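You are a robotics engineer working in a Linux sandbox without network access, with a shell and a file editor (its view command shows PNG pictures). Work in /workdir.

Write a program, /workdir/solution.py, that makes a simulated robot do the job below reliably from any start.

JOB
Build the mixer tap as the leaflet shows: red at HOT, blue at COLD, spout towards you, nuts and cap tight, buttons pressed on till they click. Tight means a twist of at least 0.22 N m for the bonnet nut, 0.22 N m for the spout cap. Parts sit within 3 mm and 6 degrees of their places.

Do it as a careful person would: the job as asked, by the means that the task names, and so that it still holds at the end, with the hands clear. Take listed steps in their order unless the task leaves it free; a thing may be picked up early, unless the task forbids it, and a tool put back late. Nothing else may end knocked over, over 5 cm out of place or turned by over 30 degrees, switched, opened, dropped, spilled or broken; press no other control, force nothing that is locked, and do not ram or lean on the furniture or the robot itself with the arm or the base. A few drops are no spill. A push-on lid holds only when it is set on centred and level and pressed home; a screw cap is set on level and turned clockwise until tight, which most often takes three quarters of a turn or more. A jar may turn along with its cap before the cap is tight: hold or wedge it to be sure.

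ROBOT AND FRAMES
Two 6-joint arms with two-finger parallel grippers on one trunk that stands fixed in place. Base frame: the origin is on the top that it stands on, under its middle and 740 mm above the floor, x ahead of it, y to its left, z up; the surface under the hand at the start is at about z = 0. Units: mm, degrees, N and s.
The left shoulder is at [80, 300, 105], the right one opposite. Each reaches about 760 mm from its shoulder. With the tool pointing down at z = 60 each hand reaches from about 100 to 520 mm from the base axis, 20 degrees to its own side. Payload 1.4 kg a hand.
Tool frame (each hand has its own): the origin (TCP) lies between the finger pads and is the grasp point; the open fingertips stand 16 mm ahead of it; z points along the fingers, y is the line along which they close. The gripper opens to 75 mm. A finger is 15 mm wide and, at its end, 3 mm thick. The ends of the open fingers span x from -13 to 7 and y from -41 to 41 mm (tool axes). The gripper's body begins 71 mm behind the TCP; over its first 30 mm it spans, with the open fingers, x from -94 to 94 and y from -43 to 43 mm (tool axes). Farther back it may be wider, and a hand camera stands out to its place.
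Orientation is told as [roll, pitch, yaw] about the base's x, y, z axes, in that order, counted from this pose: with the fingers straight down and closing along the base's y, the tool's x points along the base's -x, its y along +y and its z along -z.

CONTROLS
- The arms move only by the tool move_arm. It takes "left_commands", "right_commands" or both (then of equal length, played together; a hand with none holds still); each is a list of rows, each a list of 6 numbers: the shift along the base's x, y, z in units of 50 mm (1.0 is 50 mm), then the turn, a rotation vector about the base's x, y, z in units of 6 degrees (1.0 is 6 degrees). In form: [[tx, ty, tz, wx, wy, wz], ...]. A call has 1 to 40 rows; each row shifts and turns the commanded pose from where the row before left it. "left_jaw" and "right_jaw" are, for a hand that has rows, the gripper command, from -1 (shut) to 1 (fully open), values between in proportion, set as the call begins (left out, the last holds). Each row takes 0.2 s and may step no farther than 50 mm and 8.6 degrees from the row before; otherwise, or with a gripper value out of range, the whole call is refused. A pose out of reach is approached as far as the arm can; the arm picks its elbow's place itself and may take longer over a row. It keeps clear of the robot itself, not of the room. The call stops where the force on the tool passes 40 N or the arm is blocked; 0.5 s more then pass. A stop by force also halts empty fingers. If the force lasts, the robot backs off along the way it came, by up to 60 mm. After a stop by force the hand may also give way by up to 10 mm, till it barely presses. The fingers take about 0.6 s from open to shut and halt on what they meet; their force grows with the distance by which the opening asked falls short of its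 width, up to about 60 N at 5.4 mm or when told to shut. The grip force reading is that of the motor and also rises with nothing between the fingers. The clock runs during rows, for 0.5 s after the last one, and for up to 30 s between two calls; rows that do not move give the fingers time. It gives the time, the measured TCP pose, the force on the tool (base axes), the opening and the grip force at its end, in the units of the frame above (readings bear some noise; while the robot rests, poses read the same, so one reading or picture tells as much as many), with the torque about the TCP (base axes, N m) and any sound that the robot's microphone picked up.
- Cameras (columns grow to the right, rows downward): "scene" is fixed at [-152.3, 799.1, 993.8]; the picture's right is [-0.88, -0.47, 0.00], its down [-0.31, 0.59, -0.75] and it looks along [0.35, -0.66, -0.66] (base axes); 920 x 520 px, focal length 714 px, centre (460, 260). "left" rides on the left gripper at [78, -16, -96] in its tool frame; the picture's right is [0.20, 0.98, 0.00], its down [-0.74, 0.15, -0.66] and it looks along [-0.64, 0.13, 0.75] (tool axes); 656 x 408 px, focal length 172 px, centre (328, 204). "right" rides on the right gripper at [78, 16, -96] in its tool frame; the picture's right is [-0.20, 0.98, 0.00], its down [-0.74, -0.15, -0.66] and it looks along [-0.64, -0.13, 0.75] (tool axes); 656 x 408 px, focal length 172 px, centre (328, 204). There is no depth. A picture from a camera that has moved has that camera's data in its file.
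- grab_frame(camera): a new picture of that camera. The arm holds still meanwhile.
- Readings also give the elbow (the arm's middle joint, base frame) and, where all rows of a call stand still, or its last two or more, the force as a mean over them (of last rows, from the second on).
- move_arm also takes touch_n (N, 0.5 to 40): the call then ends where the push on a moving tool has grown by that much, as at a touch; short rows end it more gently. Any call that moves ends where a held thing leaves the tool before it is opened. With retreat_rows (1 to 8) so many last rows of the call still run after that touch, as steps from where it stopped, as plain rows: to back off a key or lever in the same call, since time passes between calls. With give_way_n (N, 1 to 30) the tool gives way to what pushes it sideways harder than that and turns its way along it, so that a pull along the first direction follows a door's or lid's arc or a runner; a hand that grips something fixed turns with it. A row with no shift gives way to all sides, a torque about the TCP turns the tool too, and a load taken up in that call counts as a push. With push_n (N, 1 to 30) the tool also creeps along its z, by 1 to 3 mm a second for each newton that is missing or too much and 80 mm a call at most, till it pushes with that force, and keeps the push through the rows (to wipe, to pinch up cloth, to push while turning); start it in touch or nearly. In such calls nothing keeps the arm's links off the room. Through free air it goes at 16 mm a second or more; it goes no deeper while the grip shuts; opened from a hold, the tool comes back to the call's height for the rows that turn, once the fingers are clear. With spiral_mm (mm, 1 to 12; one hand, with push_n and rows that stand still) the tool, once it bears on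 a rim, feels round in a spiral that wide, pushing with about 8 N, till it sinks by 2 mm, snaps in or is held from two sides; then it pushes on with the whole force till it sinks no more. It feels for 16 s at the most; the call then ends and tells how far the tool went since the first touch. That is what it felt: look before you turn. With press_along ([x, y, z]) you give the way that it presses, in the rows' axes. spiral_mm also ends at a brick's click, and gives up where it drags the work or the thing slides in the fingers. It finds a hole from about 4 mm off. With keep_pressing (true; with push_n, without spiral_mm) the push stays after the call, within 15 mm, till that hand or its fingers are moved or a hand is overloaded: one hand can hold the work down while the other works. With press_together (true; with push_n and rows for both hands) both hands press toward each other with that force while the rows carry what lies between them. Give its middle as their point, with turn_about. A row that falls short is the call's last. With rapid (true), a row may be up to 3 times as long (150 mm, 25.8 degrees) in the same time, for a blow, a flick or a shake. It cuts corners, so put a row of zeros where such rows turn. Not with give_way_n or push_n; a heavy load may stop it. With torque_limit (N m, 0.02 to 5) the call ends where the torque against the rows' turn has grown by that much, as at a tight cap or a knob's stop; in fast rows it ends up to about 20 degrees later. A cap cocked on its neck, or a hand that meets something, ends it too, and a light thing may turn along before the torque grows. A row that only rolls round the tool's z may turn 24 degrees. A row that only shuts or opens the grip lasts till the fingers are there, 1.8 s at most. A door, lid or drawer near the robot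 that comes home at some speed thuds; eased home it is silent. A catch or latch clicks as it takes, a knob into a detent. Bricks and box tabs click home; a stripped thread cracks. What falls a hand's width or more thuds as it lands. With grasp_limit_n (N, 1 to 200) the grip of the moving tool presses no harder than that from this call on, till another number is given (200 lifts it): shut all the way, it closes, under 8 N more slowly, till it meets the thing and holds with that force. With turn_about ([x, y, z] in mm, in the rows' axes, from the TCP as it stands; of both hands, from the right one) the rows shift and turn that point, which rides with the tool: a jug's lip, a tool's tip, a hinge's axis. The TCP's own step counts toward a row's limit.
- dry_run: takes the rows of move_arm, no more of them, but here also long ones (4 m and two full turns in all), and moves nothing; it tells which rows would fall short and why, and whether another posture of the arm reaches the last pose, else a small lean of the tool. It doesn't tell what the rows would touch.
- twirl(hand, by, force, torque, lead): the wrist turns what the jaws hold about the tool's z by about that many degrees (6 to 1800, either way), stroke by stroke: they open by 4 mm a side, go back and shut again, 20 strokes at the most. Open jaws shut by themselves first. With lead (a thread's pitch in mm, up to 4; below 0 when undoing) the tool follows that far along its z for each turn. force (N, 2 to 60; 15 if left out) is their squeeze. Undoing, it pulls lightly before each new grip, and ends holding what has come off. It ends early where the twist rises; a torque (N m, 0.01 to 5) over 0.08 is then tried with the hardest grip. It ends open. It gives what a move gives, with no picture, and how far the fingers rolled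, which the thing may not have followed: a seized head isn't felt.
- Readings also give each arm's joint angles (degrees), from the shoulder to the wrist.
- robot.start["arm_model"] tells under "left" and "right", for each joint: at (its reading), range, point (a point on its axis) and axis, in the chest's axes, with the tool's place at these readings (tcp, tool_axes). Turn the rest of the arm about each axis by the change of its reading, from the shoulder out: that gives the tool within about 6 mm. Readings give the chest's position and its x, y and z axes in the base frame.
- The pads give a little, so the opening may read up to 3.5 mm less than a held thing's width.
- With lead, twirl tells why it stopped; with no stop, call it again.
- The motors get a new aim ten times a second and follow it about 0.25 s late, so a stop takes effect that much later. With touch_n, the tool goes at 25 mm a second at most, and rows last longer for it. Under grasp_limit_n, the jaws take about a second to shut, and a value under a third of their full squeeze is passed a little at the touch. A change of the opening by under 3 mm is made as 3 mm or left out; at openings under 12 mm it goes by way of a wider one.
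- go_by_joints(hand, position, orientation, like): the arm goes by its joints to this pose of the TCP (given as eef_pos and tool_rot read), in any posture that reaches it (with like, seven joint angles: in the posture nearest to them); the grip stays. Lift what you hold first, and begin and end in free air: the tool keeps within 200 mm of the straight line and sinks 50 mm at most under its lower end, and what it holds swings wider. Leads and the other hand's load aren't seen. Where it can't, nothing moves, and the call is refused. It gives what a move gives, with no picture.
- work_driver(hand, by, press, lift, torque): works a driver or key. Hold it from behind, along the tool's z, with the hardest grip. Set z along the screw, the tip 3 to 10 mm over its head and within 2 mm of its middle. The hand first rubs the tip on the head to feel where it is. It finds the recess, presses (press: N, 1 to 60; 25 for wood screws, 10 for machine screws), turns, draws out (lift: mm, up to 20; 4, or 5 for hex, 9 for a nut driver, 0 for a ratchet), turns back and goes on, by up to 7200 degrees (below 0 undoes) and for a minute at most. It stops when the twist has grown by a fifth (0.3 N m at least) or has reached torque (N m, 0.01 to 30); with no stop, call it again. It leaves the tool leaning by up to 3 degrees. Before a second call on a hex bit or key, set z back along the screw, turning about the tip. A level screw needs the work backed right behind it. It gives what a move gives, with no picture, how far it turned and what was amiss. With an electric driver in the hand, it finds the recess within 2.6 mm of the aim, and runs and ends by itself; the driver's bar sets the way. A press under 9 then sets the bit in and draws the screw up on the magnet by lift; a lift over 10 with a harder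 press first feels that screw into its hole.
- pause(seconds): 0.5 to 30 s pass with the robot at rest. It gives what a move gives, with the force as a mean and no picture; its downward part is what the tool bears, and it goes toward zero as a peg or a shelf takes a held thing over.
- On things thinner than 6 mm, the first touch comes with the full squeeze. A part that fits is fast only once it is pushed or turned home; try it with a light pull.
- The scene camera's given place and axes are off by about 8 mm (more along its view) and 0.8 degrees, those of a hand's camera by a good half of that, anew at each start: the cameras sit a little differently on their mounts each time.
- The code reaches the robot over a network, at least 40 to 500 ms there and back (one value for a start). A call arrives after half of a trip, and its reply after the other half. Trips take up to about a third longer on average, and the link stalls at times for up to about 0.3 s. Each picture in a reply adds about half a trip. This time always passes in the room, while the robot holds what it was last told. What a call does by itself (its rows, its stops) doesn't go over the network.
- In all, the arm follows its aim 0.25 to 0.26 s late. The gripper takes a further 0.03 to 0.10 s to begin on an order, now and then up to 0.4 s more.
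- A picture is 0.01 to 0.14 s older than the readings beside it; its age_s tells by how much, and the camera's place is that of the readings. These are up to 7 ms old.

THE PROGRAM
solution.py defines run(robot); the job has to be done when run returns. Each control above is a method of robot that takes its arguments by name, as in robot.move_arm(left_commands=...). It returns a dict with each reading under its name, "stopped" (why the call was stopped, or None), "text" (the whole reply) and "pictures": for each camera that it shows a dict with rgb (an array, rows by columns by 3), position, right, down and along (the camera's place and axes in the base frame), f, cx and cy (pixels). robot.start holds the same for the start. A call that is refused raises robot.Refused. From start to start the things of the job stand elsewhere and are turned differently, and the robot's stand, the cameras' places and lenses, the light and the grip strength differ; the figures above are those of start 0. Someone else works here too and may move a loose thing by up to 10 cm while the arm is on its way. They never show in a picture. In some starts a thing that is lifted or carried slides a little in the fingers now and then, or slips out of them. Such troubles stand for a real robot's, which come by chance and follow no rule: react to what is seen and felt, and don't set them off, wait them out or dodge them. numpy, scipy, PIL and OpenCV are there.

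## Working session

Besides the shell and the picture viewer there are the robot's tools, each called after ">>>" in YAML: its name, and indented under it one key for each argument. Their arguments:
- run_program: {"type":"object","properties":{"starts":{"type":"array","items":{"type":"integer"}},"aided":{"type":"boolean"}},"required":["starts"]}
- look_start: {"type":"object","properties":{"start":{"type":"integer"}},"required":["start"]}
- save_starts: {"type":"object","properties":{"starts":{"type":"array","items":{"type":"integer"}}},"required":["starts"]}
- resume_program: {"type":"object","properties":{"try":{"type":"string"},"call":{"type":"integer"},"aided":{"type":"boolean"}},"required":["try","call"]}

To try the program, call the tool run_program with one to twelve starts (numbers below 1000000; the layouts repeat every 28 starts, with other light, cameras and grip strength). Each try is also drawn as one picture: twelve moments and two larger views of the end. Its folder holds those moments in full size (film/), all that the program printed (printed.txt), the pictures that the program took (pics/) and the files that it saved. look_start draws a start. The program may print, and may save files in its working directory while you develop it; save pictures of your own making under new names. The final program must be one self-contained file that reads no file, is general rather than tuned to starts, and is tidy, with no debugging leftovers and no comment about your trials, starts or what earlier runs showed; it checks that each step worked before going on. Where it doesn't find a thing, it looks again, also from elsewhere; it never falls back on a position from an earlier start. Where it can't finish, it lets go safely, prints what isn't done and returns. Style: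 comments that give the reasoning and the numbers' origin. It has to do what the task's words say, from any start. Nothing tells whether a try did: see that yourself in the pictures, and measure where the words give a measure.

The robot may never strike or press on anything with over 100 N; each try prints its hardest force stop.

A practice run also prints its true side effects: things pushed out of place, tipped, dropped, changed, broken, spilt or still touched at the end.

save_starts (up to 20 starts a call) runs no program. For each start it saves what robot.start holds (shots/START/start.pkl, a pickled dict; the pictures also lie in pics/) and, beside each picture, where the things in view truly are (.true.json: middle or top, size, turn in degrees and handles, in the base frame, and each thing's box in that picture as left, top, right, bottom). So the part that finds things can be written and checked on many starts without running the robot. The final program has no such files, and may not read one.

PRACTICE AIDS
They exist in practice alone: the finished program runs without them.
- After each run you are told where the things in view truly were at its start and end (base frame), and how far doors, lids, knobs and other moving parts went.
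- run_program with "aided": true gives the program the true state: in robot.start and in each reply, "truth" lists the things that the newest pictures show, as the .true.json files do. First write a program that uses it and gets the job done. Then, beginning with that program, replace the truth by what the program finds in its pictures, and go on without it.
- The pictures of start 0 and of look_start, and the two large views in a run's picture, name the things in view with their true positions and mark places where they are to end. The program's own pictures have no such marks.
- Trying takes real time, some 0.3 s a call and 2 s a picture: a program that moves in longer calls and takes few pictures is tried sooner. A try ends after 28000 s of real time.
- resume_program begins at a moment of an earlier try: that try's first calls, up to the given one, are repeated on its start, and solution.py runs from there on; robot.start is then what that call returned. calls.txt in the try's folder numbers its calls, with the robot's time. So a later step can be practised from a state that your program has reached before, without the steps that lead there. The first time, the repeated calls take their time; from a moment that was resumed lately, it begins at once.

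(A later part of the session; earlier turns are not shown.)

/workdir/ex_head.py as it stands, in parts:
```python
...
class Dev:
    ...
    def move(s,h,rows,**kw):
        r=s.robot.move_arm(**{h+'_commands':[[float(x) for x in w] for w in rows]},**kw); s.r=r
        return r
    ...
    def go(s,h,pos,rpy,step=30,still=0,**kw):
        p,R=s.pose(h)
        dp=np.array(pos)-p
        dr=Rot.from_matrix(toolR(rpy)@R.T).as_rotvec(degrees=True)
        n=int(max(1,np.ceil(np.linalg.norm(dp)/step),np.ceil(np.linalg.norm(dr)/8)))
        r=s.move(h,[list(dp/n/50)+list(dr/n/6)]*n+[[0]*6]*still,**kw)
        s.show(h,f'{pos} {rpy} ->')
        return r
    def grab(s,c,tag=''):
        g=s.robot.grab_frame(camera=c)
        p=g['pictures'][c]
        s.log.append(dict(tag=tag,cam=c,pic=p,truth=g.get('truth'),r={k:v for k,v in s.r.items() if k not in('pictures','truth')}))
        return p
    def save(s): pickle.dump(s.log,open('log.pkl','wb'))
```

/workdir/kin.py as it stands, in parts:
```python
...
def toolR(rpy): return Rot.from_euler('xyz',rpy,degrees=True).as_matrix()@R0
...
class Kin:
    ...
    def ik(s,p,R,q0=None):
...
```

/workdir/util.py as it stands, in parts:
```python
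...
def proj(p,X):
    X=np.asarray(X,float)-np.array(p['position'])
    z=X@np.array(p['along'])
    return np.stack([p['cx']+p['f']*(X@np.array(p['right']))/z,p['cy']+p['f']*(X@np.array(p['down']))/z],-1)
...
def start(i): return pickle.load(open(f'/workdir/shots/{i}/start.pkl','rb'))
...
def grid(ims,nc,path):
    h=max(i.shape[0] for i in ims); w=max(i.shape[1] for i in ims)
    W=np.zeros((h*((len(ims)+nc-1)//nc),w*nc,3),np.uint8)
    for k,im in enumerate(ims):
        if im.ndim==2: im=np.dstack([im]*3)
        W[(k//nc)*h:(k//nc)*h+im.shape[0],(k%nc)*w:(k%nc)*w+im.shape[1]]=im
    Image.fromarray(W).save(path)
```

View /workdir/v/a.png

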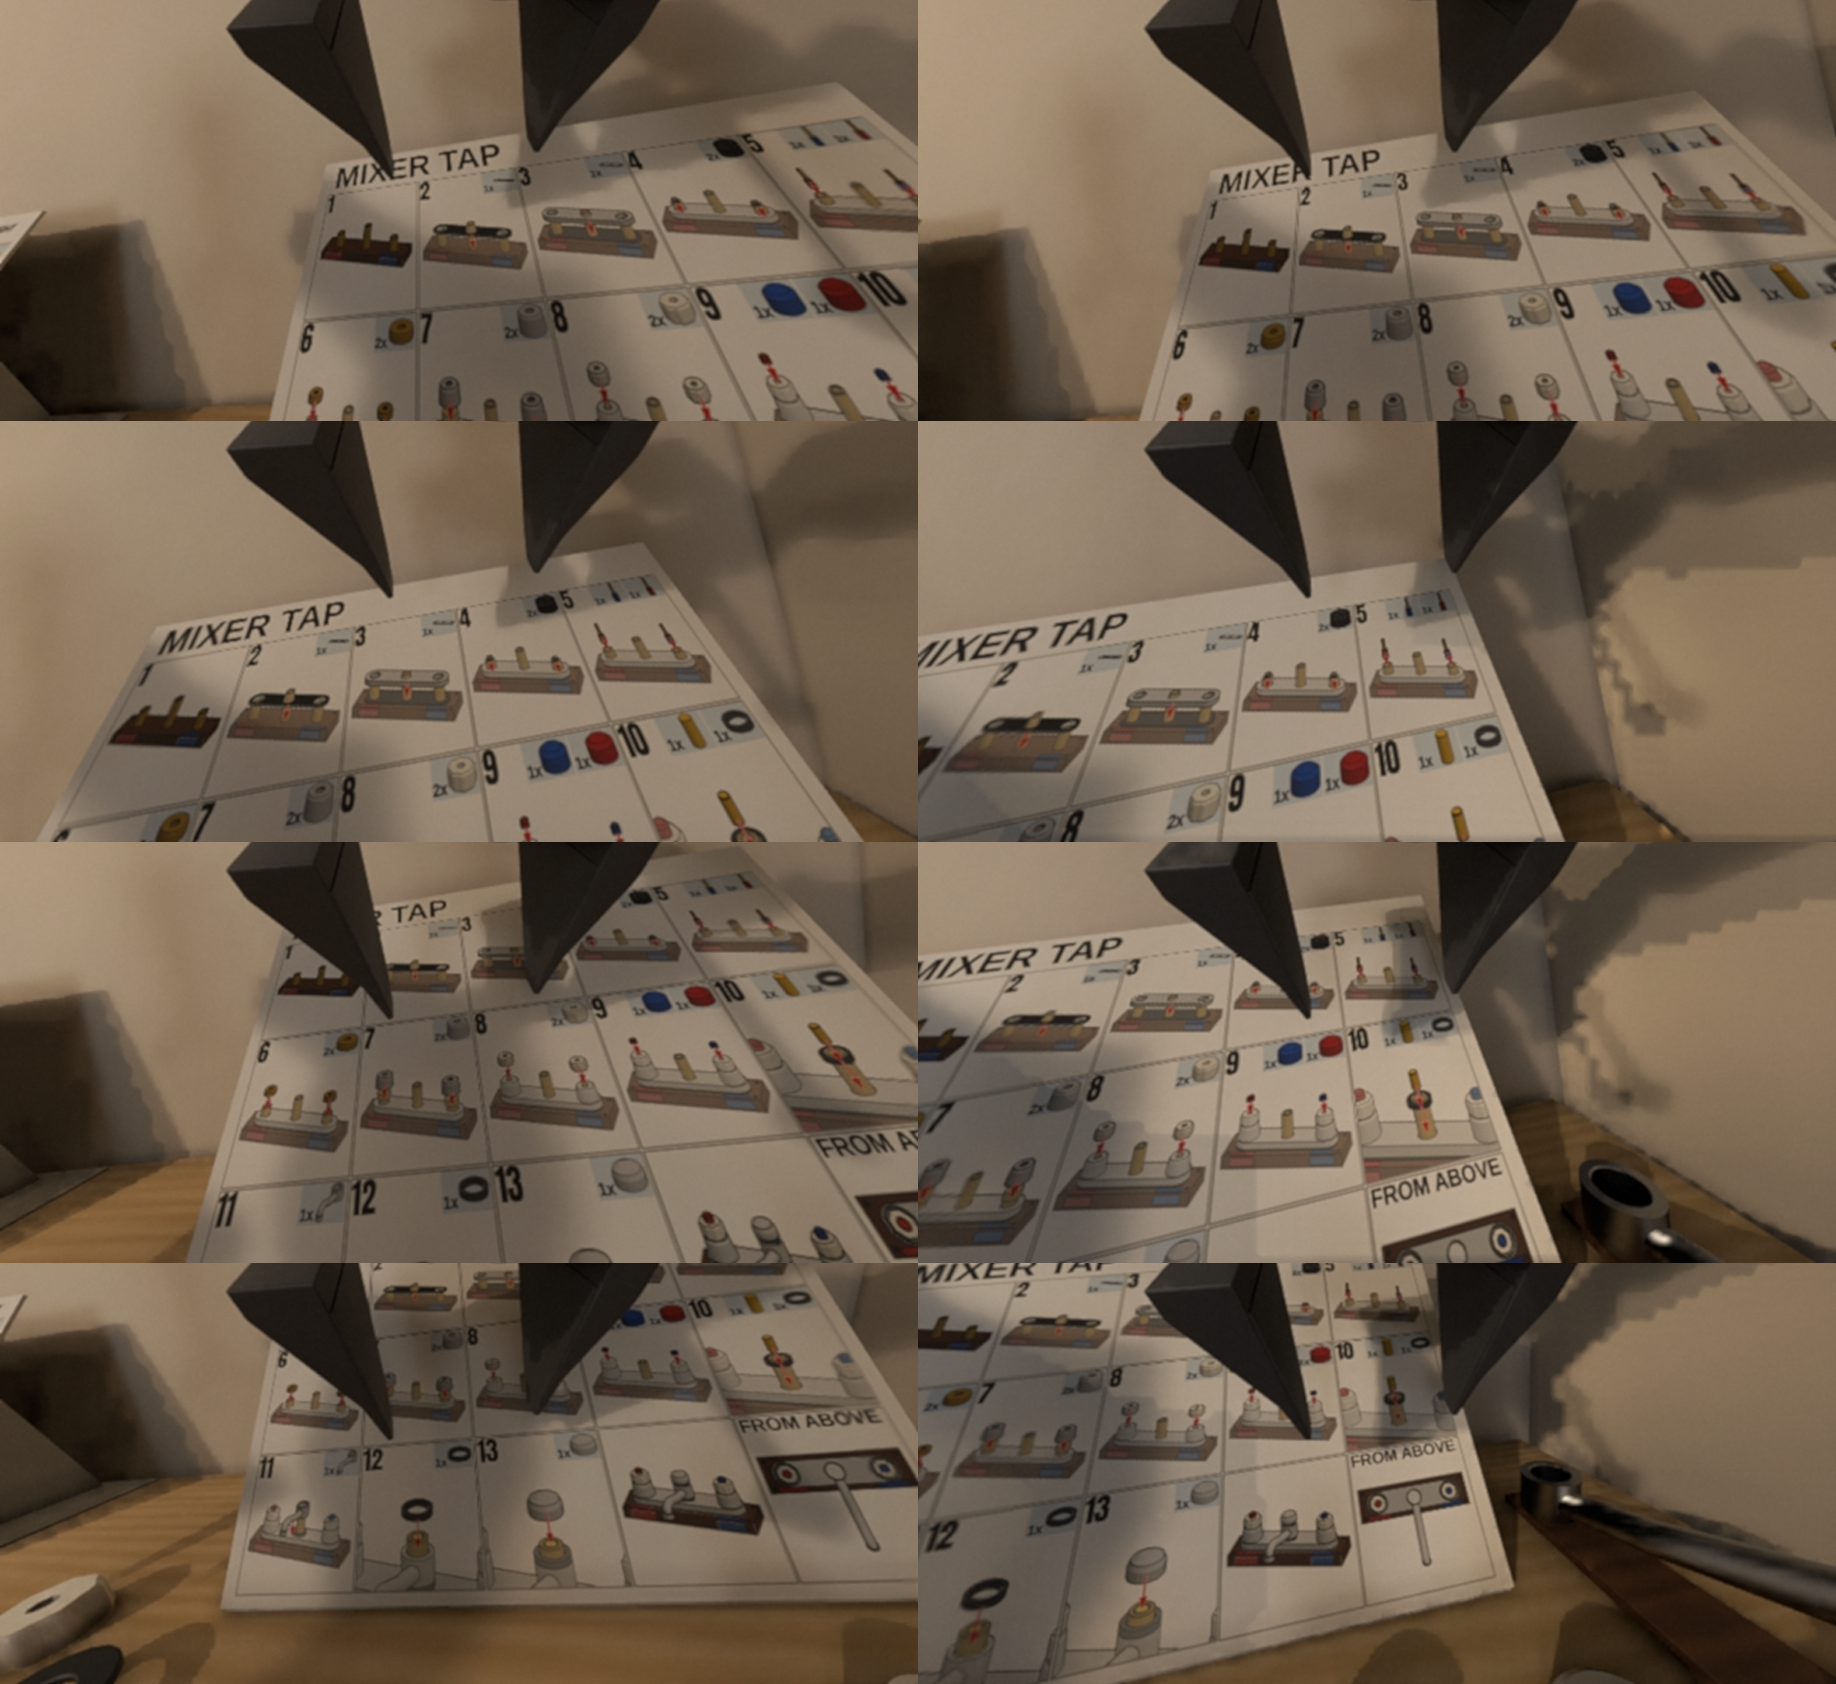

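View /workdir/v/b.png

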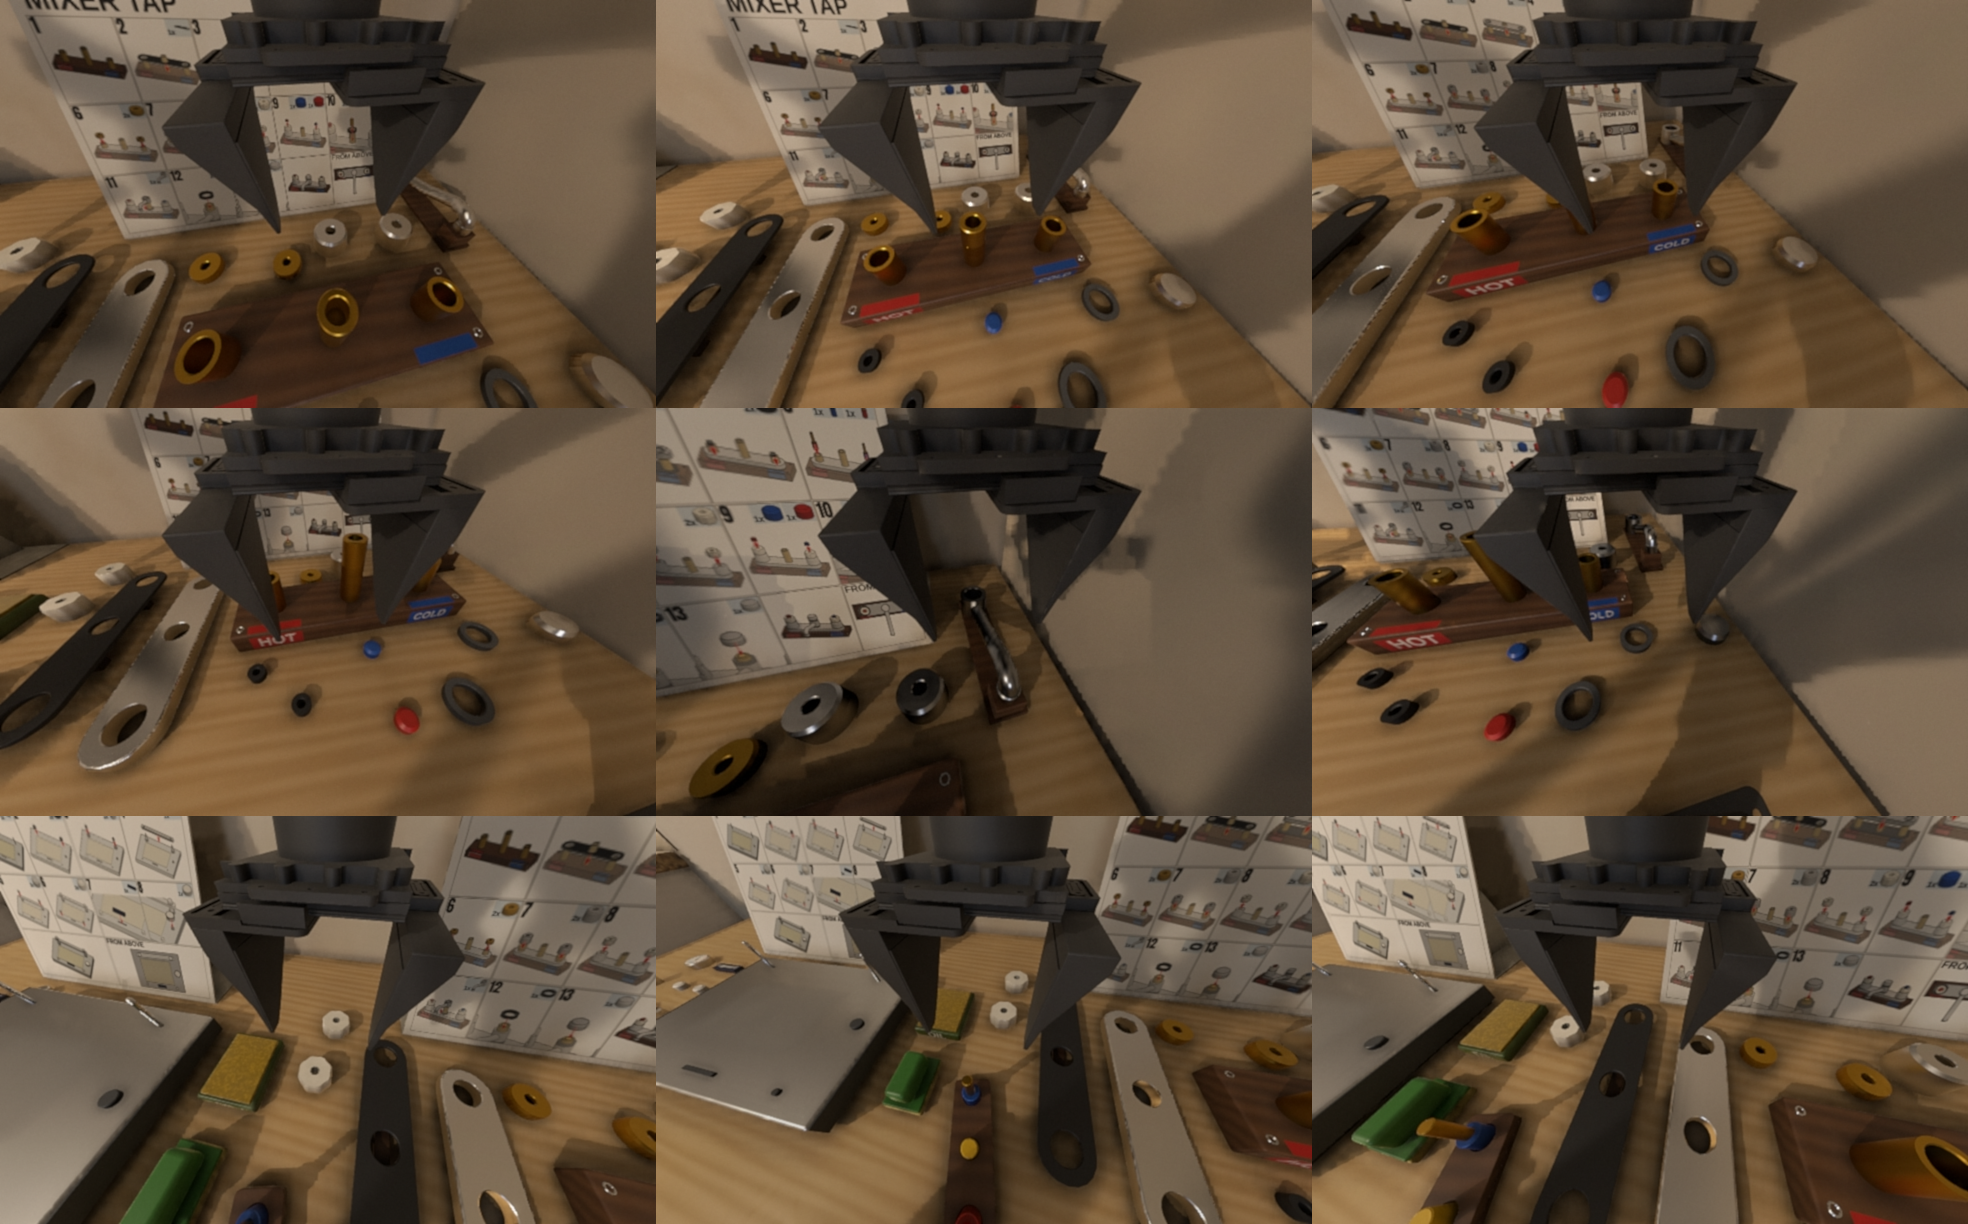

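```bash
cd /workdir; cat > ex2.py <<'E'
def run(robot):
    d=Dev(robot)
    rng=np.random.default_rng(1)
    def look(h,p,rpy,tag=''):
        q,e,m=d.K[h].ik(np.array(p,float),toolR(rpy))
        if e>1 or m<1: print('skip',p,rpy); return
        d.go(h,[round(float(x)) for x in p],[round(float(x)) for x in rpy],step=45); d.grab(h,tag)
    d.grab('right'); d.grab('left')
    for i in range(26):
        p=[rng.uniform(230,390),rng.uniform(-330,-60),rng.uniform(125,160)]
        look('right',p,[rng.uniform(-6,6),rng.uniform(-12,2),rng.uniform(-50,70)],'rand')
    # same pose from different directions
    for dp in [(30,0,0),(-30,0,0),(0,30,0),(0,-30,0)]:
        d.go('right',list(np.array([310,-200,140.])+dp),[0,0,0]); look('right',[310,-200,140],[0,0,0],'hyst')
    for dy in (20,-20):
        d.go('right',[310,-200,140],[0,0,dy]); look('right',[310,-200,140],[0,0,0],'hyst')
    for j in (-1,-0.5,0,1):
        d.move('right',[[0]*6]*3,right_jaw=j); d.grab('right','jaw')
    d.go('right',[220,-200,130],[0,0,0])
    for p,r in [([230,-200,45],[0,0,0]),([230,-100,45],[0,0,20]),([220,-340,50],[0,0,-10])]:
        look('right',p,r,'close')
    d.go('right',[240,-340,140],[0,0,0])
    d.go('right',[400,-340,140],[0,-8,0])
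    for p,r in [([470,-350,110],[0,-12,-70]),([470,-380,105],[0,-12,0]),([470,-260,65],[0,-12,0]),([460,-130,60],[0,-12,20])]:
        look('right',p,r,'close')
    d.go('right',[400,-200,140],[0,-8,0])
    d.go('right',[350,-330,140],[0,0,0])
    for p,r in [([420,210,60],[0,0,0]),([330,230,100],[0,0,0]),([250,220,100],[0,0,0]),([220,190,100],[0,0,-80]),([330,80,80],[0,0,-80]),([330,20,90],[0,-8,-50]),([280,-30,110],[0,-10,-50])]:
        look('left',p,r,'close')
    d.save()
E
cat kin.py ex_head.py ex2.py > solution.py
```

```text
(no output)
```

>>> run_program:
  starts: [0,2]
  aided: true

```text
start 0: the program ran to its end; ended at 120 s after 109 calls; force stops 3, the hardest at 48 N; side effects: none; picture: runs/005_start0/film.png
truly, at the start (base frame, mm): base plate middle [346.0, 127.0, 17.0], turned 0.0 degrees; deck cover middle [319.0, 34.0, 8.0], turned -2.0 degrees; valve seat middle [247.0, -67.0, 5.0], turned -112.0 degrees; bell cover middle [436.0, -212.0, 17.0], turned -94.0 degrees; tap knob middle [406.0, 213.0, 12.0], turned -86.0 degrees; bearing ring middle [179.0, -267.0, 4.0], turned -93.0 degrees; valve seat middle [207.0, -111.0, 5.0], turned -82.0 degrees; cold cartridge middle [275.0, 231.0, 39.0], turned -77.0 degrees; bell cover middle [428.0, -311.0, 17.0], turned -74.0 degrees; tap knob middle [492.0, 201.0, 12.0], turned -78.0 degrees; bearing ring middle [243.0, -336.0, 4.0], turned -85.0 degrees; diverter middle [226.0, 219.0, 21.0], turned -77.0 degrees; spout middle [482.0, -395.0, 40.0], turned -89.0 degrees; bonnet nut middle [426.0, -40.0, 7.0], turned -89.0 degrees; hot button middle [175.0, -201.0, 6.0], turned -121.0 degrees; bonnet nut middle [411.0, -146.0, 7.0], turned -92.0 degrees
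truly, at the end (base frame, mm): base plate middle [346.0, 127.0, 17.0], turned 0.0 degrees; deck cover middle [319.0, 34.0, 8.0], turned -2.0 degrees; valve seat middle [247.0, -67.0, 5.0], turned -112.0 degrees; hot cartridge middle [177.0, 208.0, 39.0], turned -77.0 degrees; bell cover middle [436.0, -212.0, 17.0], turned -94.0 degrees; tap knob middle [406.0, 213.0, 12.0], turned -86.0 degrees; bearing ring middle [179.0, -267.0, 4.0], turned -93.0 degrees; valve seat middle [207.0, -111.0, 5.0], turned -82.0 degrees; cold cartridge middle [275.0, 231.0, 39.0], turned -77.0 degrees; bell cover middle [428.0, -311.0, 17.0], turned -74.0 degrees; tap knob middle [492.0, 201.0, 12.0], turned -78.0 degrees; bearing ring middle [243.0, -336.0, 4.0], turned -85.0 degrees; diverter middle [226.0, 219.0, 21.0], turned -77.0 degrees; spout middle [482.0, -395.0, 40.0], turned -89.0 degrees; bonnet nut middle [426.0, -40.0, 7.0], turned -89.0 degrees; hot button middle [175.0, -201.0, 6.0], turned -121.0 degrees
e measured one []
[220, -340, 50] [0, 0, -10] -> 87.5 [225.3, -136.5, 45.7] [4.9, 0.1, 12.7] F [-3.9, 4.7, 2.0] [-0.46, -0.44, 0.4] w 74.5 0.0 stopped in row 3 (right hand): the force on the tool passed its limit at 48 N (the readings are from after the stop); the commanded pose is now the measured one []
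[240, -340, 140] [0, 0, 0] -> 89.5 [226.6, -155.8, 67.9] [11.0, 0.6, 12.0] F [-2.5, -10.2, 21.2] [-0.54, -1.89, -0.83] w 71.8 3.0 stopped in row 4 (right hand): the force on the tool passed its limit at 47 N (the readings are from after the stop); the commanded pose is now the measured one []
[400, -340, 140] [0, -8, 0] -> 92.0 [400.4, -316.8, 140.7] [7.9, -8.3, 0.2] F [-1.9, -0.9, -0.6] [0.01, -0.05, -0.01] w 69.0 0.0 None []
[470, -350, 110] [0, -12, -70] -> 94.8 [468.7, -348.6, 110.2] [0.1, -10.7, -67.4] F [-1.9, 0.6, -0.3] [0.04, -0.03, -0.01] w 69.0 0.0 None []
[470, -380, 105] [0, -12, 0] -> 97.9 [465.6, -381.3, 102.0] [-0.9, -11.6, -3.7] F [2.9, 0.7, 0.3] [0.01, 0.01, -0.05] w 69.0 0.2 None []
[470, -260, 65] [0, -12, 0] -> 99.8 [467.8, -261.0, 69.0] [0.6, -12.1, 3.1] F [0.2, 0.7, 0.2] [-0.03, 0.02, 0.01] w 69.0 0.1 None []
[460, -130, 60] [0, -12, 20] -> 101.6 [467.0, -128.5, 59.1] [0.0, -13.5, 19.1] F [-1.1, -0.3, -1.1] [-0.01, -0.03, 0.02] w 69.0 0.1 None []
[400, -200, 140] [0, -8, 0] -> 103.8 [402.4, -199.6, 137.7] [-0.1, -7.9, 0.6] F [2.5, 0.6, 1.3] [0.04, -0.01, 0.04] w 69.0 0.0 None []
[350, -330, 140] [0, 0, 0] -> 105.6 [347.2, -330.0, 141.0] [-0.9, 0.3, -2.0] F [1.0, -1.3, 0.5] [-0.02, -0.04, -0.01] w 69.0 0.1 None []
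[420, 210, 60] [0, 0, 0] -> 107.0 [416.1, 211.5, 62.4] [-0.4, 0.8, -0.8] F [-1.8, 0.0, -0.3] [0.02, 0.07, -0.03] w 75.0 0.0 None []
[330, 230, 100] [0, 0, 0] -> 108.9 [334.8, 228.3, 97.6] [0.0, -0.4, 0.4] F [1.8, -0.7, 1.1] [-0.03, -0.03, 0.05] w 75.0 0.1 None []
[250, 220, 100] [0, 0, 0] -> 110.5 [249.4, 219.8, 101.0] [0.0, -0.3, -0.2] F [0.1, 0.2, -0.3] [-0.06, 0.02, 0.0] w 75.0 0.1 None []
[220, 190, 100] [0, 0, -80] -> 113.8 [219.5, 189.5, 99.3] [0.2, -0.2, -77.6] F [-0.1, -0.5, 0.8] [-0.03, 0.02, 0.03] w 75.0 0.0 None []
[330, 80, 80] [0, 0, -80] -> 115.9 [333.1, 76.7, 79.0] [0.9, -1.0, -81.0] F [-1.1, -0.3, -0.2] [0.03, 0.0, 0.02] w 75.0 0.1 None []
[330, 20, 90] [0, -8, -50] -> 117.9 [328.0, 27.5, 92.0] [-0.2, -6.6, -52.8] F [-2.0, 1.3, -0.9] [0.04, 0.02, 0.0] w 75.0 0.1 None []
[280, -30, 110] [0, -10, -50] -> 119.5 [280.0, -35.6, 110.3] [-1.2, -10.7, -49.5] F [-1.6, 1.3, -0.4] [-0.01, -0.04, 0.0] w 75.0 0.0 None []

start 2: the program ran to its end; ended at 132 s after 109 calls; force stops 2, the hardest at 48 N; side effects: none; picture: runs/005_start2/film.png
truly, at the start (base frame, mm): base plate middle [328.0, 101.0, 17.0], turned 0.0 degrees; deck cover middle [275.0, 8.0, 8.0], turned 4.0 degrees; valve seat middle [169.0, -107.0, 5.0], turned -104.0 degrees; hot cartridge middle [204.0, 185.0, 39.0], turned -84.0 degrees; bell cover middle [421.0, -242.0, 17.0], turned -91.0 degrees; tap knob middle [400.0, 207.0, 12.0], turned -99.0 degrees; bearing ring middle [167.0, -215.0, 4.0], turned -52.0 degrees; valve seat middle [223.0, -77.0, 5.0], turned -106.0 degrees; cold cartridge middle [303.0, 197.0, 39.0], turned -84.0 degrees; bell cover middle [460.0, -317.0, 17.0], turned -74.0 degrees; tap knob middle [523.0, 192.0, 12.0], turned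 -84.0 degrees; bearing ring middle [173.0, -290.0, 4.0], turned -62.0 degrees; diverter middle [254.0, 191.0, 21.0], turned -84.0 degrees; spout middle [411.0, -399.0, 40.0], turned -98.0 degrees; bonnet nut middle [449.0, -75.0, 7.0], turned -69.0 degrees; hot button middle [247.0, -264.0, 6.0], turned -84.0 degrees
truly, at the end (base frame, mm): base plate middle [328.0, 101.0, 17.0], turned 0.0 degrees; deck cover middle [275.0, 8.0, 8.0], turned 4.0 degrees; valve seat middle [169.0, -107.0, 5.0], turned -104.0 degrees; bell cover middle [421.0, -242.0, 17.0], turned -91.0 degrees; tap knob middle [471.0, 160.0, 12.0], turned -109.0 degrees; bearing ring middle [167.0, -215.0, 4.0], turned -52.0 degrees; valve seat middle [223.0, -77.0, 5.0], turned -106.0 degrees; cold cartridge middle [303.0, 197.0, 39.0], turned -84.0 degrees; bell cover middle [460.0, -317.0, 17.0], turned -74.0 degrees; tap knob middle [523.0, 192.0, 12.0], turned -84.0 degrees; bearing ring middle [173.0, -290.0, 4.0], turned -62.0 degrees; diverter middle [254.0, 191.0, 21.0], turned -84.0 degrees; spout middle [411.0, -399.0, 40.0], turned -98.0 degrees; bonnet nut middle [449.0, -75.0, 7.0], turned -69.0 degrees; hot button middle [247.0, -264.0, 6.0], turned -84.0 degrees; bonnet nut middle [431.0, -162.0, 7.0], turned -96.0 degrees
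75.0 0.2 stopped in row 3 (right hand): the force on the tool passed its limit at 48 N (the readings are from after the stop); the commanded pose is now the measured one []
[220, -340, 50] [0, 0, -10] -> 96.2 [226.9, -189.9, 42.4] [-9.0, 0.9, 3.5] F [-1.1, -0.4, 0.3] [0.02, -0.01, 0.03] w 75.0 0.1 stopped in row 3 (right hand): the force on the tool passed its limit at 40 N (the readings are from after the stop); the commanded pose is now the measured one []
[240, -340, 140] [0, 0, 0] -> 98.8 [242.9, -343.1, 138.2] [-2.0, -0.5, -2.1] F [-1.1, 0.1, -1.2] [-0.03, -0.03, -0.02] w 75.0 0.0 None []
[400, -340, 140] [0, -8, 0] -> 100.8 [397.4, -340.5, 142.7] [0.3, -7.5, 1.5] F [-1.5, 0.2, 0.1] [-0.02, 0.02, 0.02] w 75.0 0.0 None []
[470, -350, 110] [0, -12, -70] -> 103.6 [470.7, -346.8, 110.2] [1.1, -11.5, -68.2] F [-2.7, 0.0, -0.6] [0.01, 0.0, 0.02] w 75.0 0.1 None []
[470, -380, 105] [0, -12, 0] -> 106.9 [467.4, -382.0, 103.8] [-0.7, -12.0, -3.9] F [-0.2, 1.3, -0.3] [-0.02, -0.01, -0.05] w 75.0 0.0 None []
[470, -260, 65] [0, -12, 0] -> 108.9 [468.9, -259.9, 67.7] [0.7, -11.7, 2.8] F [-0.4, 0.1, 0.4] [-0.03, -0.01, 0.07] w 75.0 0.0 None []
[460, -130, 60] [0, -12, 20] -> 110.9 [464.2, -128.3, 59.2] [0.2, -13.5, 19.2] F [-1.1, -0.2, 0.0] [-0.04, 0.02, 0.01] w 75.0 0.0 None []
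[400, -200, 140] [0, -8, 0] -> 113.3 [403.1, -198.7, 136.8] [-0.2, -7.8, 1.0] F [1.6, 0.4, 1.6] [0.01, -0.04, 0.02] w 75.0 0.1 None []
[350, -330, 140] [0, 0, 0] -> 115.2 [347.9, -333.4, 140.4] [-1.0, 0.2, -2.2] F [1.6, 0.0, 0.3] [-0.03, -0.03, 0.0] w 75.0 0.1 None []
[420, 210, 60] [0, 0, 0] -> 116.7 [415.3, 211.8, 62.5] [-0.4, 1.0, -0.9] F [-2.3, 0.3, -0.5] [0.01, 0.04, 0.02] w 75.0 0.1 None []
[330, 230, 100] [0, 0, 0] -> 118.7 [336.4, 227.4, 96.4] [-0.1, -0.8, 0.4] F [0.7, -0.4, 0.0] [-0.02, -0.05, 0.03] w 75.0 0.0 None []
[250, 220, 100] [0, 0, 0] -> 120.6 [250.4, 220.9, 100.8] [0.2, -0.4, -0.4] F [1.6, 0.3, -0.5] [-0.03, -0.06, 0.0] w 75.0 0.0 None []
[220, 190, 100] [0, 0, -80] -> 124.4 [218.4, 188.9, 99.5] [0.4, -0.2, -78.2] F [1.1, -0.7, 0.5] [-0.04, 0.01, 0.01] w 75.0 0.1 None []
[330, 80, 80] [0, 0, -80] -> 126.7 [332.0, 79.1, 81.1] [0.6, -0.6, -80.2] F [0.0, 0.5, -0.2] [0.02, 0.0, -0.03] w 75.0 0.0 None []
[330, 20, 90] [0, -8, -50] -> 129.0 [328.2, 26.5, 90.5] [-0.2, -6.5, -52.6] F [-1.5, 0.5, -0.3] [0.01, 0.02, -0.05] w 75.0 0.0 None []
[280, -30, 110] [0, -10, -50] -> 130.8 [280.9, -35.7, 109.8] [-1.3, -10.8, -49.5] F [-1.4, 0.8, -1.3] [0.02, -0.01, 0.01] w 75.0 0.1 None []
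```

```bash
cd /workdir; ls -la --time-style=full-iso runs/*/printed.txt runs/*/solution.py | tail -6
```

```text
-rw-r--r-- 1 agent agent 3595 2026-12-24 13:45:14.422477592 +0000 runs/004_start0/printed.txt
-rw-r--r-- 1 agent agent 3577 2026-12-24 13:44:45.119380837 +0000 runs/004_start0/solution.py
-rw-r--r-- 1 agent agent 8343 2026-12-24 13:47:50.743402278 +0000 runs/005_start0/printed.txt
-rw-r--r-- 1 agent agent 4585 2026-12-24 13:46:41.190340526 +0000 runs/005_start0/solution.py
-rw-r--r-- 1 agent agent 8198 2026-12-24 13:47:55.342405001 +0000 runs/005_start2/printed.txt
-rw-r--r-- 1 agent agent 4585 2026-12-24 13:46:42.403374653 +0000 runs/005_start2/solution.py
```

```bash
cd /workdir; grep -n -B2 "stopped in" runs/005_start[02]/printed.txt | cut -c1-230; python3 - <<'E'
from util import *
L=pickle.load(open('runs/005_start0/log.pkl','rb'))
M=pickle.load(open('runs/005_start2/log.pkl','rb'))
c=[l for l in L if l['tag']=='close']; m=[l for l in M if l['tag']=='close']
grid([np.ascontiguousarray(l['pic']['rgb'][::-1,::-1]) for l in [c[0],c[1],m[0],c[3],m[4],m[5],m[6],c[7],c[8],c[10],c[11],m[13]]],3,'v/b.png')
E
```

```text
runs/005_start0/printed.txt-39-[220, -200, 130] [0, 0, 0] -> 82.7 [220.2, -200.7, 129.8] [0.0, 0.2, 0.9] F [0.6, 0.5, 0.8] [0.0, -0.03, 0.01] w 75.0 0.0 None []
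runs/005_start0/printed.txt-40-[230, -200, 45] [0, 0, 0] -> 83.9 [221.5, -201.7, 48.9] [-0.8, 1.5, -0.1] F [-0.1, -0.6, 0.4] [-0.04, 0.03, -0.03] w 75.0 0.0 None []
runs/005_start0/printed.txt:41:[230, -100, 45] [0, 0, 20] -> 86.0 [228.2, -145.0, 41.3] [-4.1, 1.1, 10.6] F [-1.8, 20.3, 4.1] [-1.47, -0.49, 1.7] w 73.5 0.0 stopped in row 3 (right hand): the force on the tool passed its limit at 
runs/005_start0/printed.txt:42:[220, -340, 50] [0, 0, -10] -> 87.5 [225.3, -136.5, 45.7] [4.9, 0.1, 12.7] F [-3.9, 4.7, 2.0] [-0.46, -0.44, 0.4] w 74.5 0.0 stopped in row 3 (right hand): the force on the tool passed its limit at 4
runs/005_start0/printed.txt:43:[240, -340, 140] [0, 0, 0] -> 89.5 [226.6, -155.8, 67.9] [11.0, 0.6, 12.0] F [-2.5, -10.2, 21.2] [-0.54, -1.89, -0.83] w 71.8 3.0 stopped in row 4 (right hand): the force on the tool passed its limit
--
runs/005_start2/printed.txt-39-[220, -200, 130] [0, 0, 0] -> 90.8 [218.9, -200.0, 130.9] [0.1, 0.5, 1.1] F [0.9, -0.5, 0.9] [0.01, 0.02, 0.03] w 75.0 0.1 None []
runs/005_start2/printed.txt-40-[230, -200, 45] [0, 0, 0] -> 92.1 [217.0, -203.8, 52.7] [-1.1, 2.8, -0.3] F [-10.4, -3.1, 26.3] [0.9, -3.03, 0.09] w 74.6 0.0 None []
runs/005_start2/printed.txt:41:[230, -100, 45] [0, 0, 20] -> 94.3 [225.3, -181.1, 41.2] [-12.7, 2.4, 4.2] F [1.5, -1.9, 0.2] [0.22, 0.13, -0.29] w 75.0 0.2 stopped in row 3 (right hand): the force on the tool passed its limit at 4
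runs/005_start2/printed.txt:42:[220, -340, 50] [0, 0, -10] -> 96.2 [226.9, -189.9, 42.4] [-9.0, 0.9, 3.5] F [-1.1, -0.4, 0.3] [0.02, -0.01, 0.03] w 75.0 0.1 stopped in row 3 (right hand): the force on the tool passed its limit at 
```

View /workdir/v/b.png

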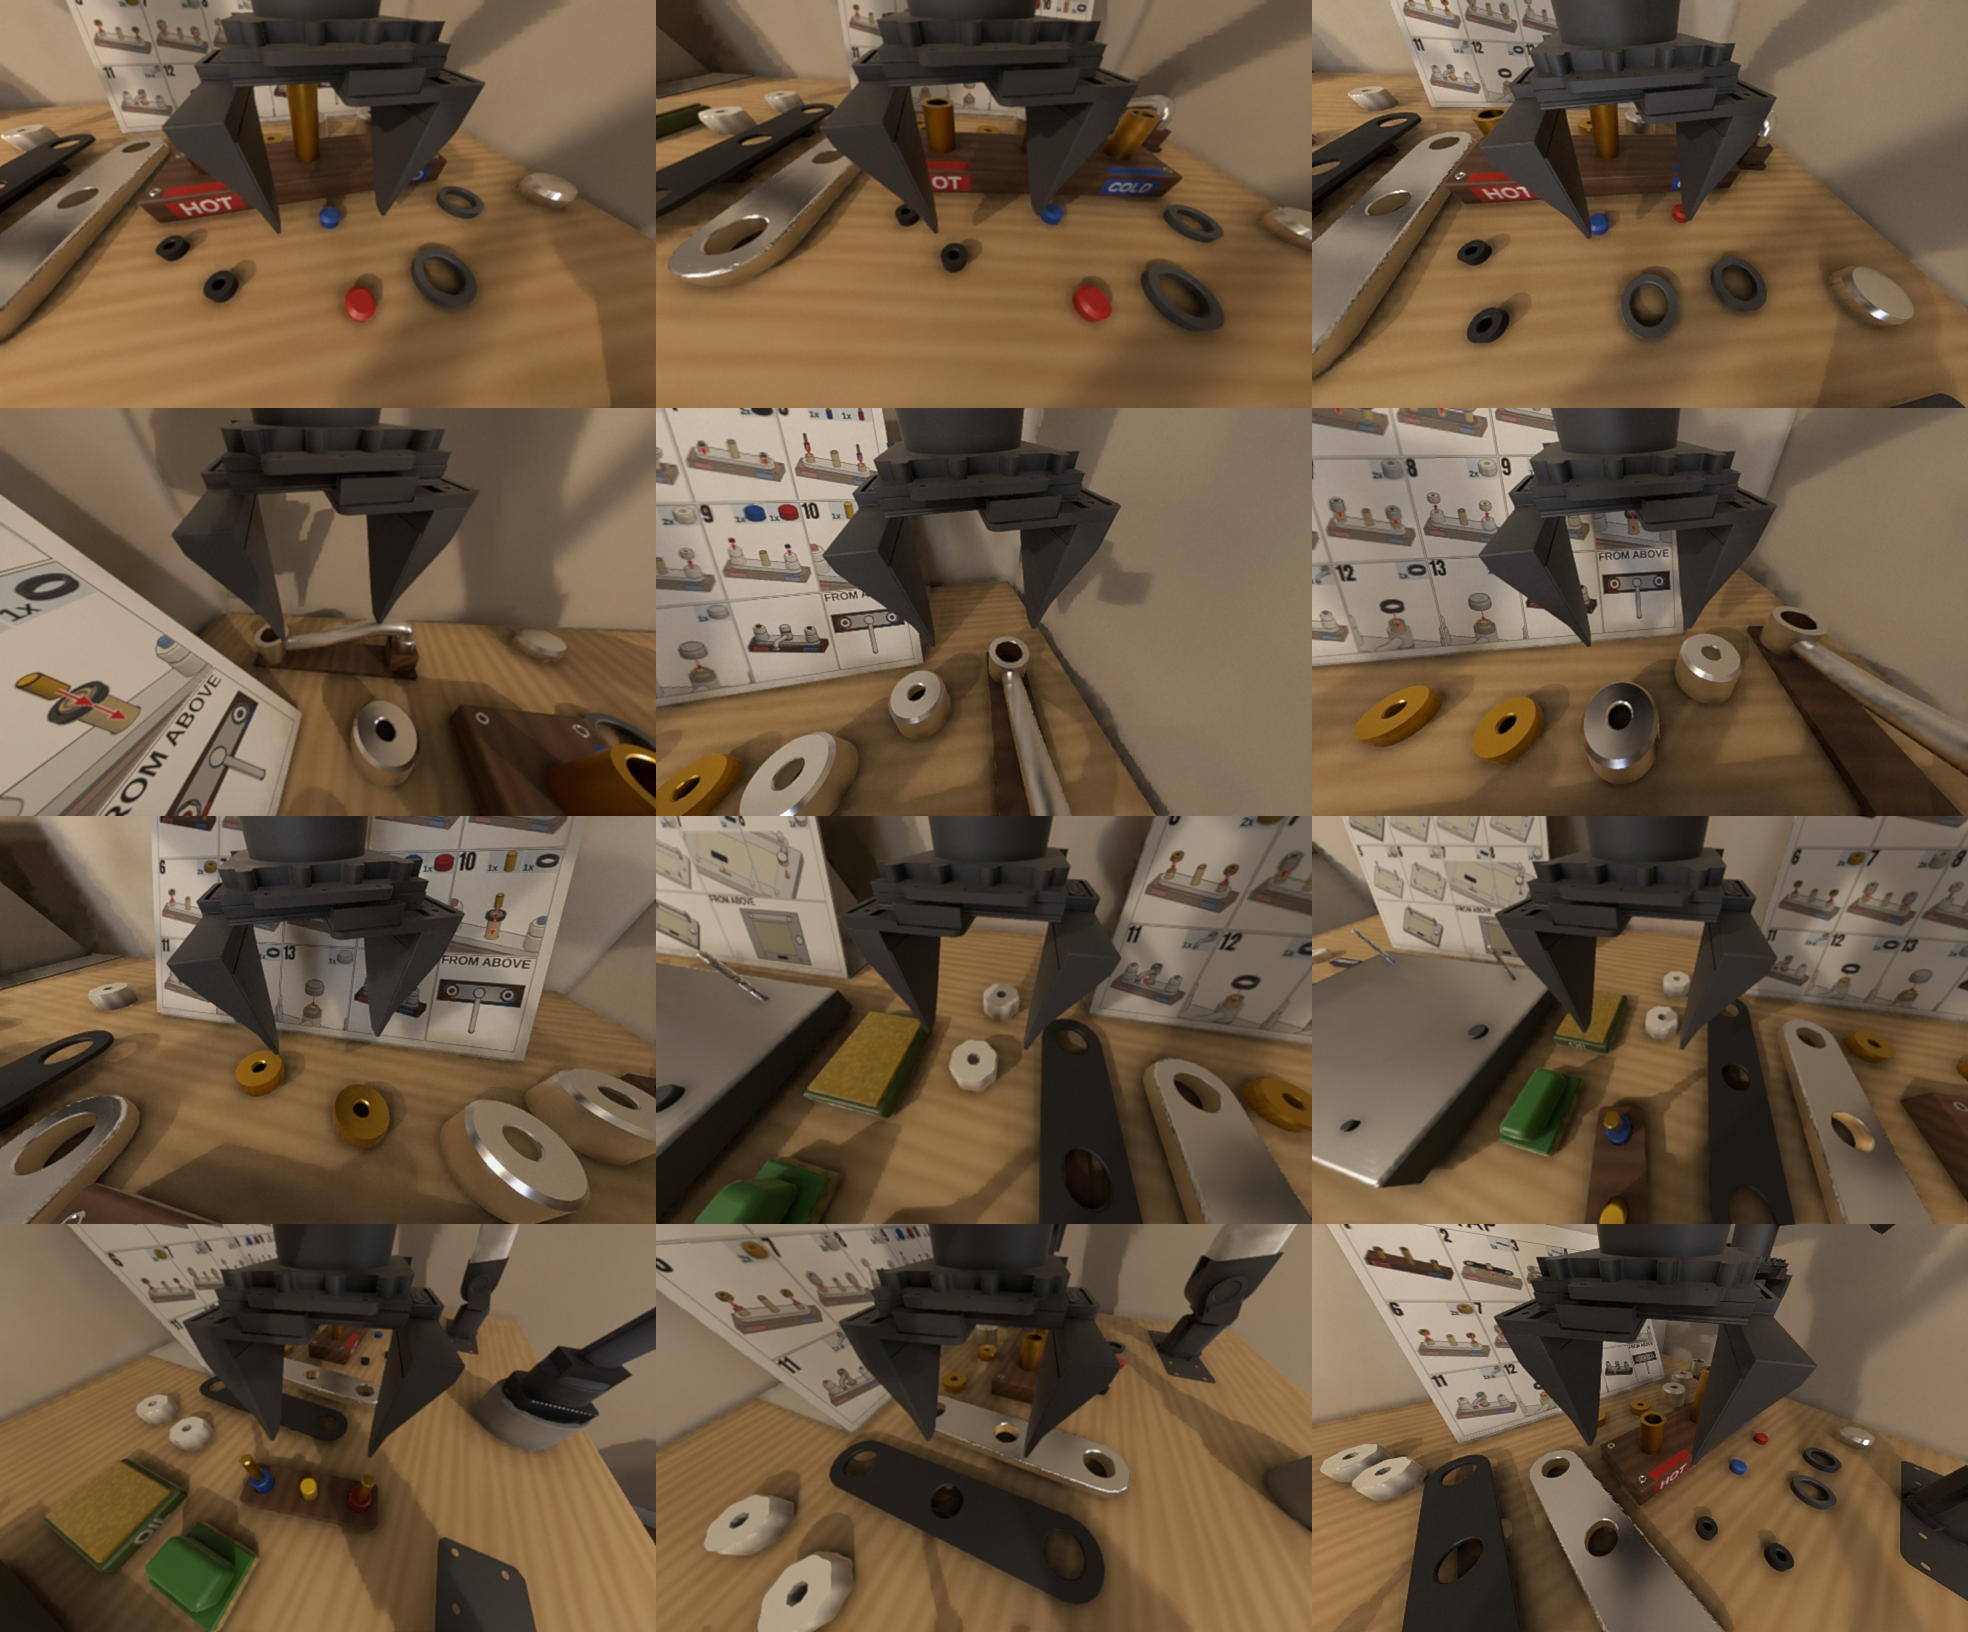

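```bash
cd /workdir; python3 - <<'E'
from util import *; from kin import *
ims=[]
for i,h in [(2,'right'),(2,'left'),(16,'left'),(23,'right'),(3,'left'),(11,'right')]:
    s=start(i); p=s['pictures']['scene']
    P=np.array(s[h+'_eef_pos']); R=toolR(s[h+'_tool_rot'])
    c=proj(p,P+R@[0,0,-60]).astype(int)
    im=np.pad(p['rgb'],((200,200),(200,200),(0,0)))[c[1]+200-100:c[1]+200+100,c[0]+200-110:c[0]+200+110]
    im=cv2.resize(im,None,fx=2.6,fy=2.6,interpolation=cv2.INTER_CUBIC); im=(255*(im/255)**0.6).astype(np.uint8)
    pts=[P+R@[x,y,-71] for x,y in [(-94,-43),(94,-43),(94,43),(-94,43)]]
    uv=((proj(p,pts)-c+[110,100])*2.6).astype(np.int32)
    cv2.polylines(im,[uv],True,(0,255,0),1)
    ims.append(im)
grid(ims,3,'v/a.png')
E
```

```text
(no output)
```

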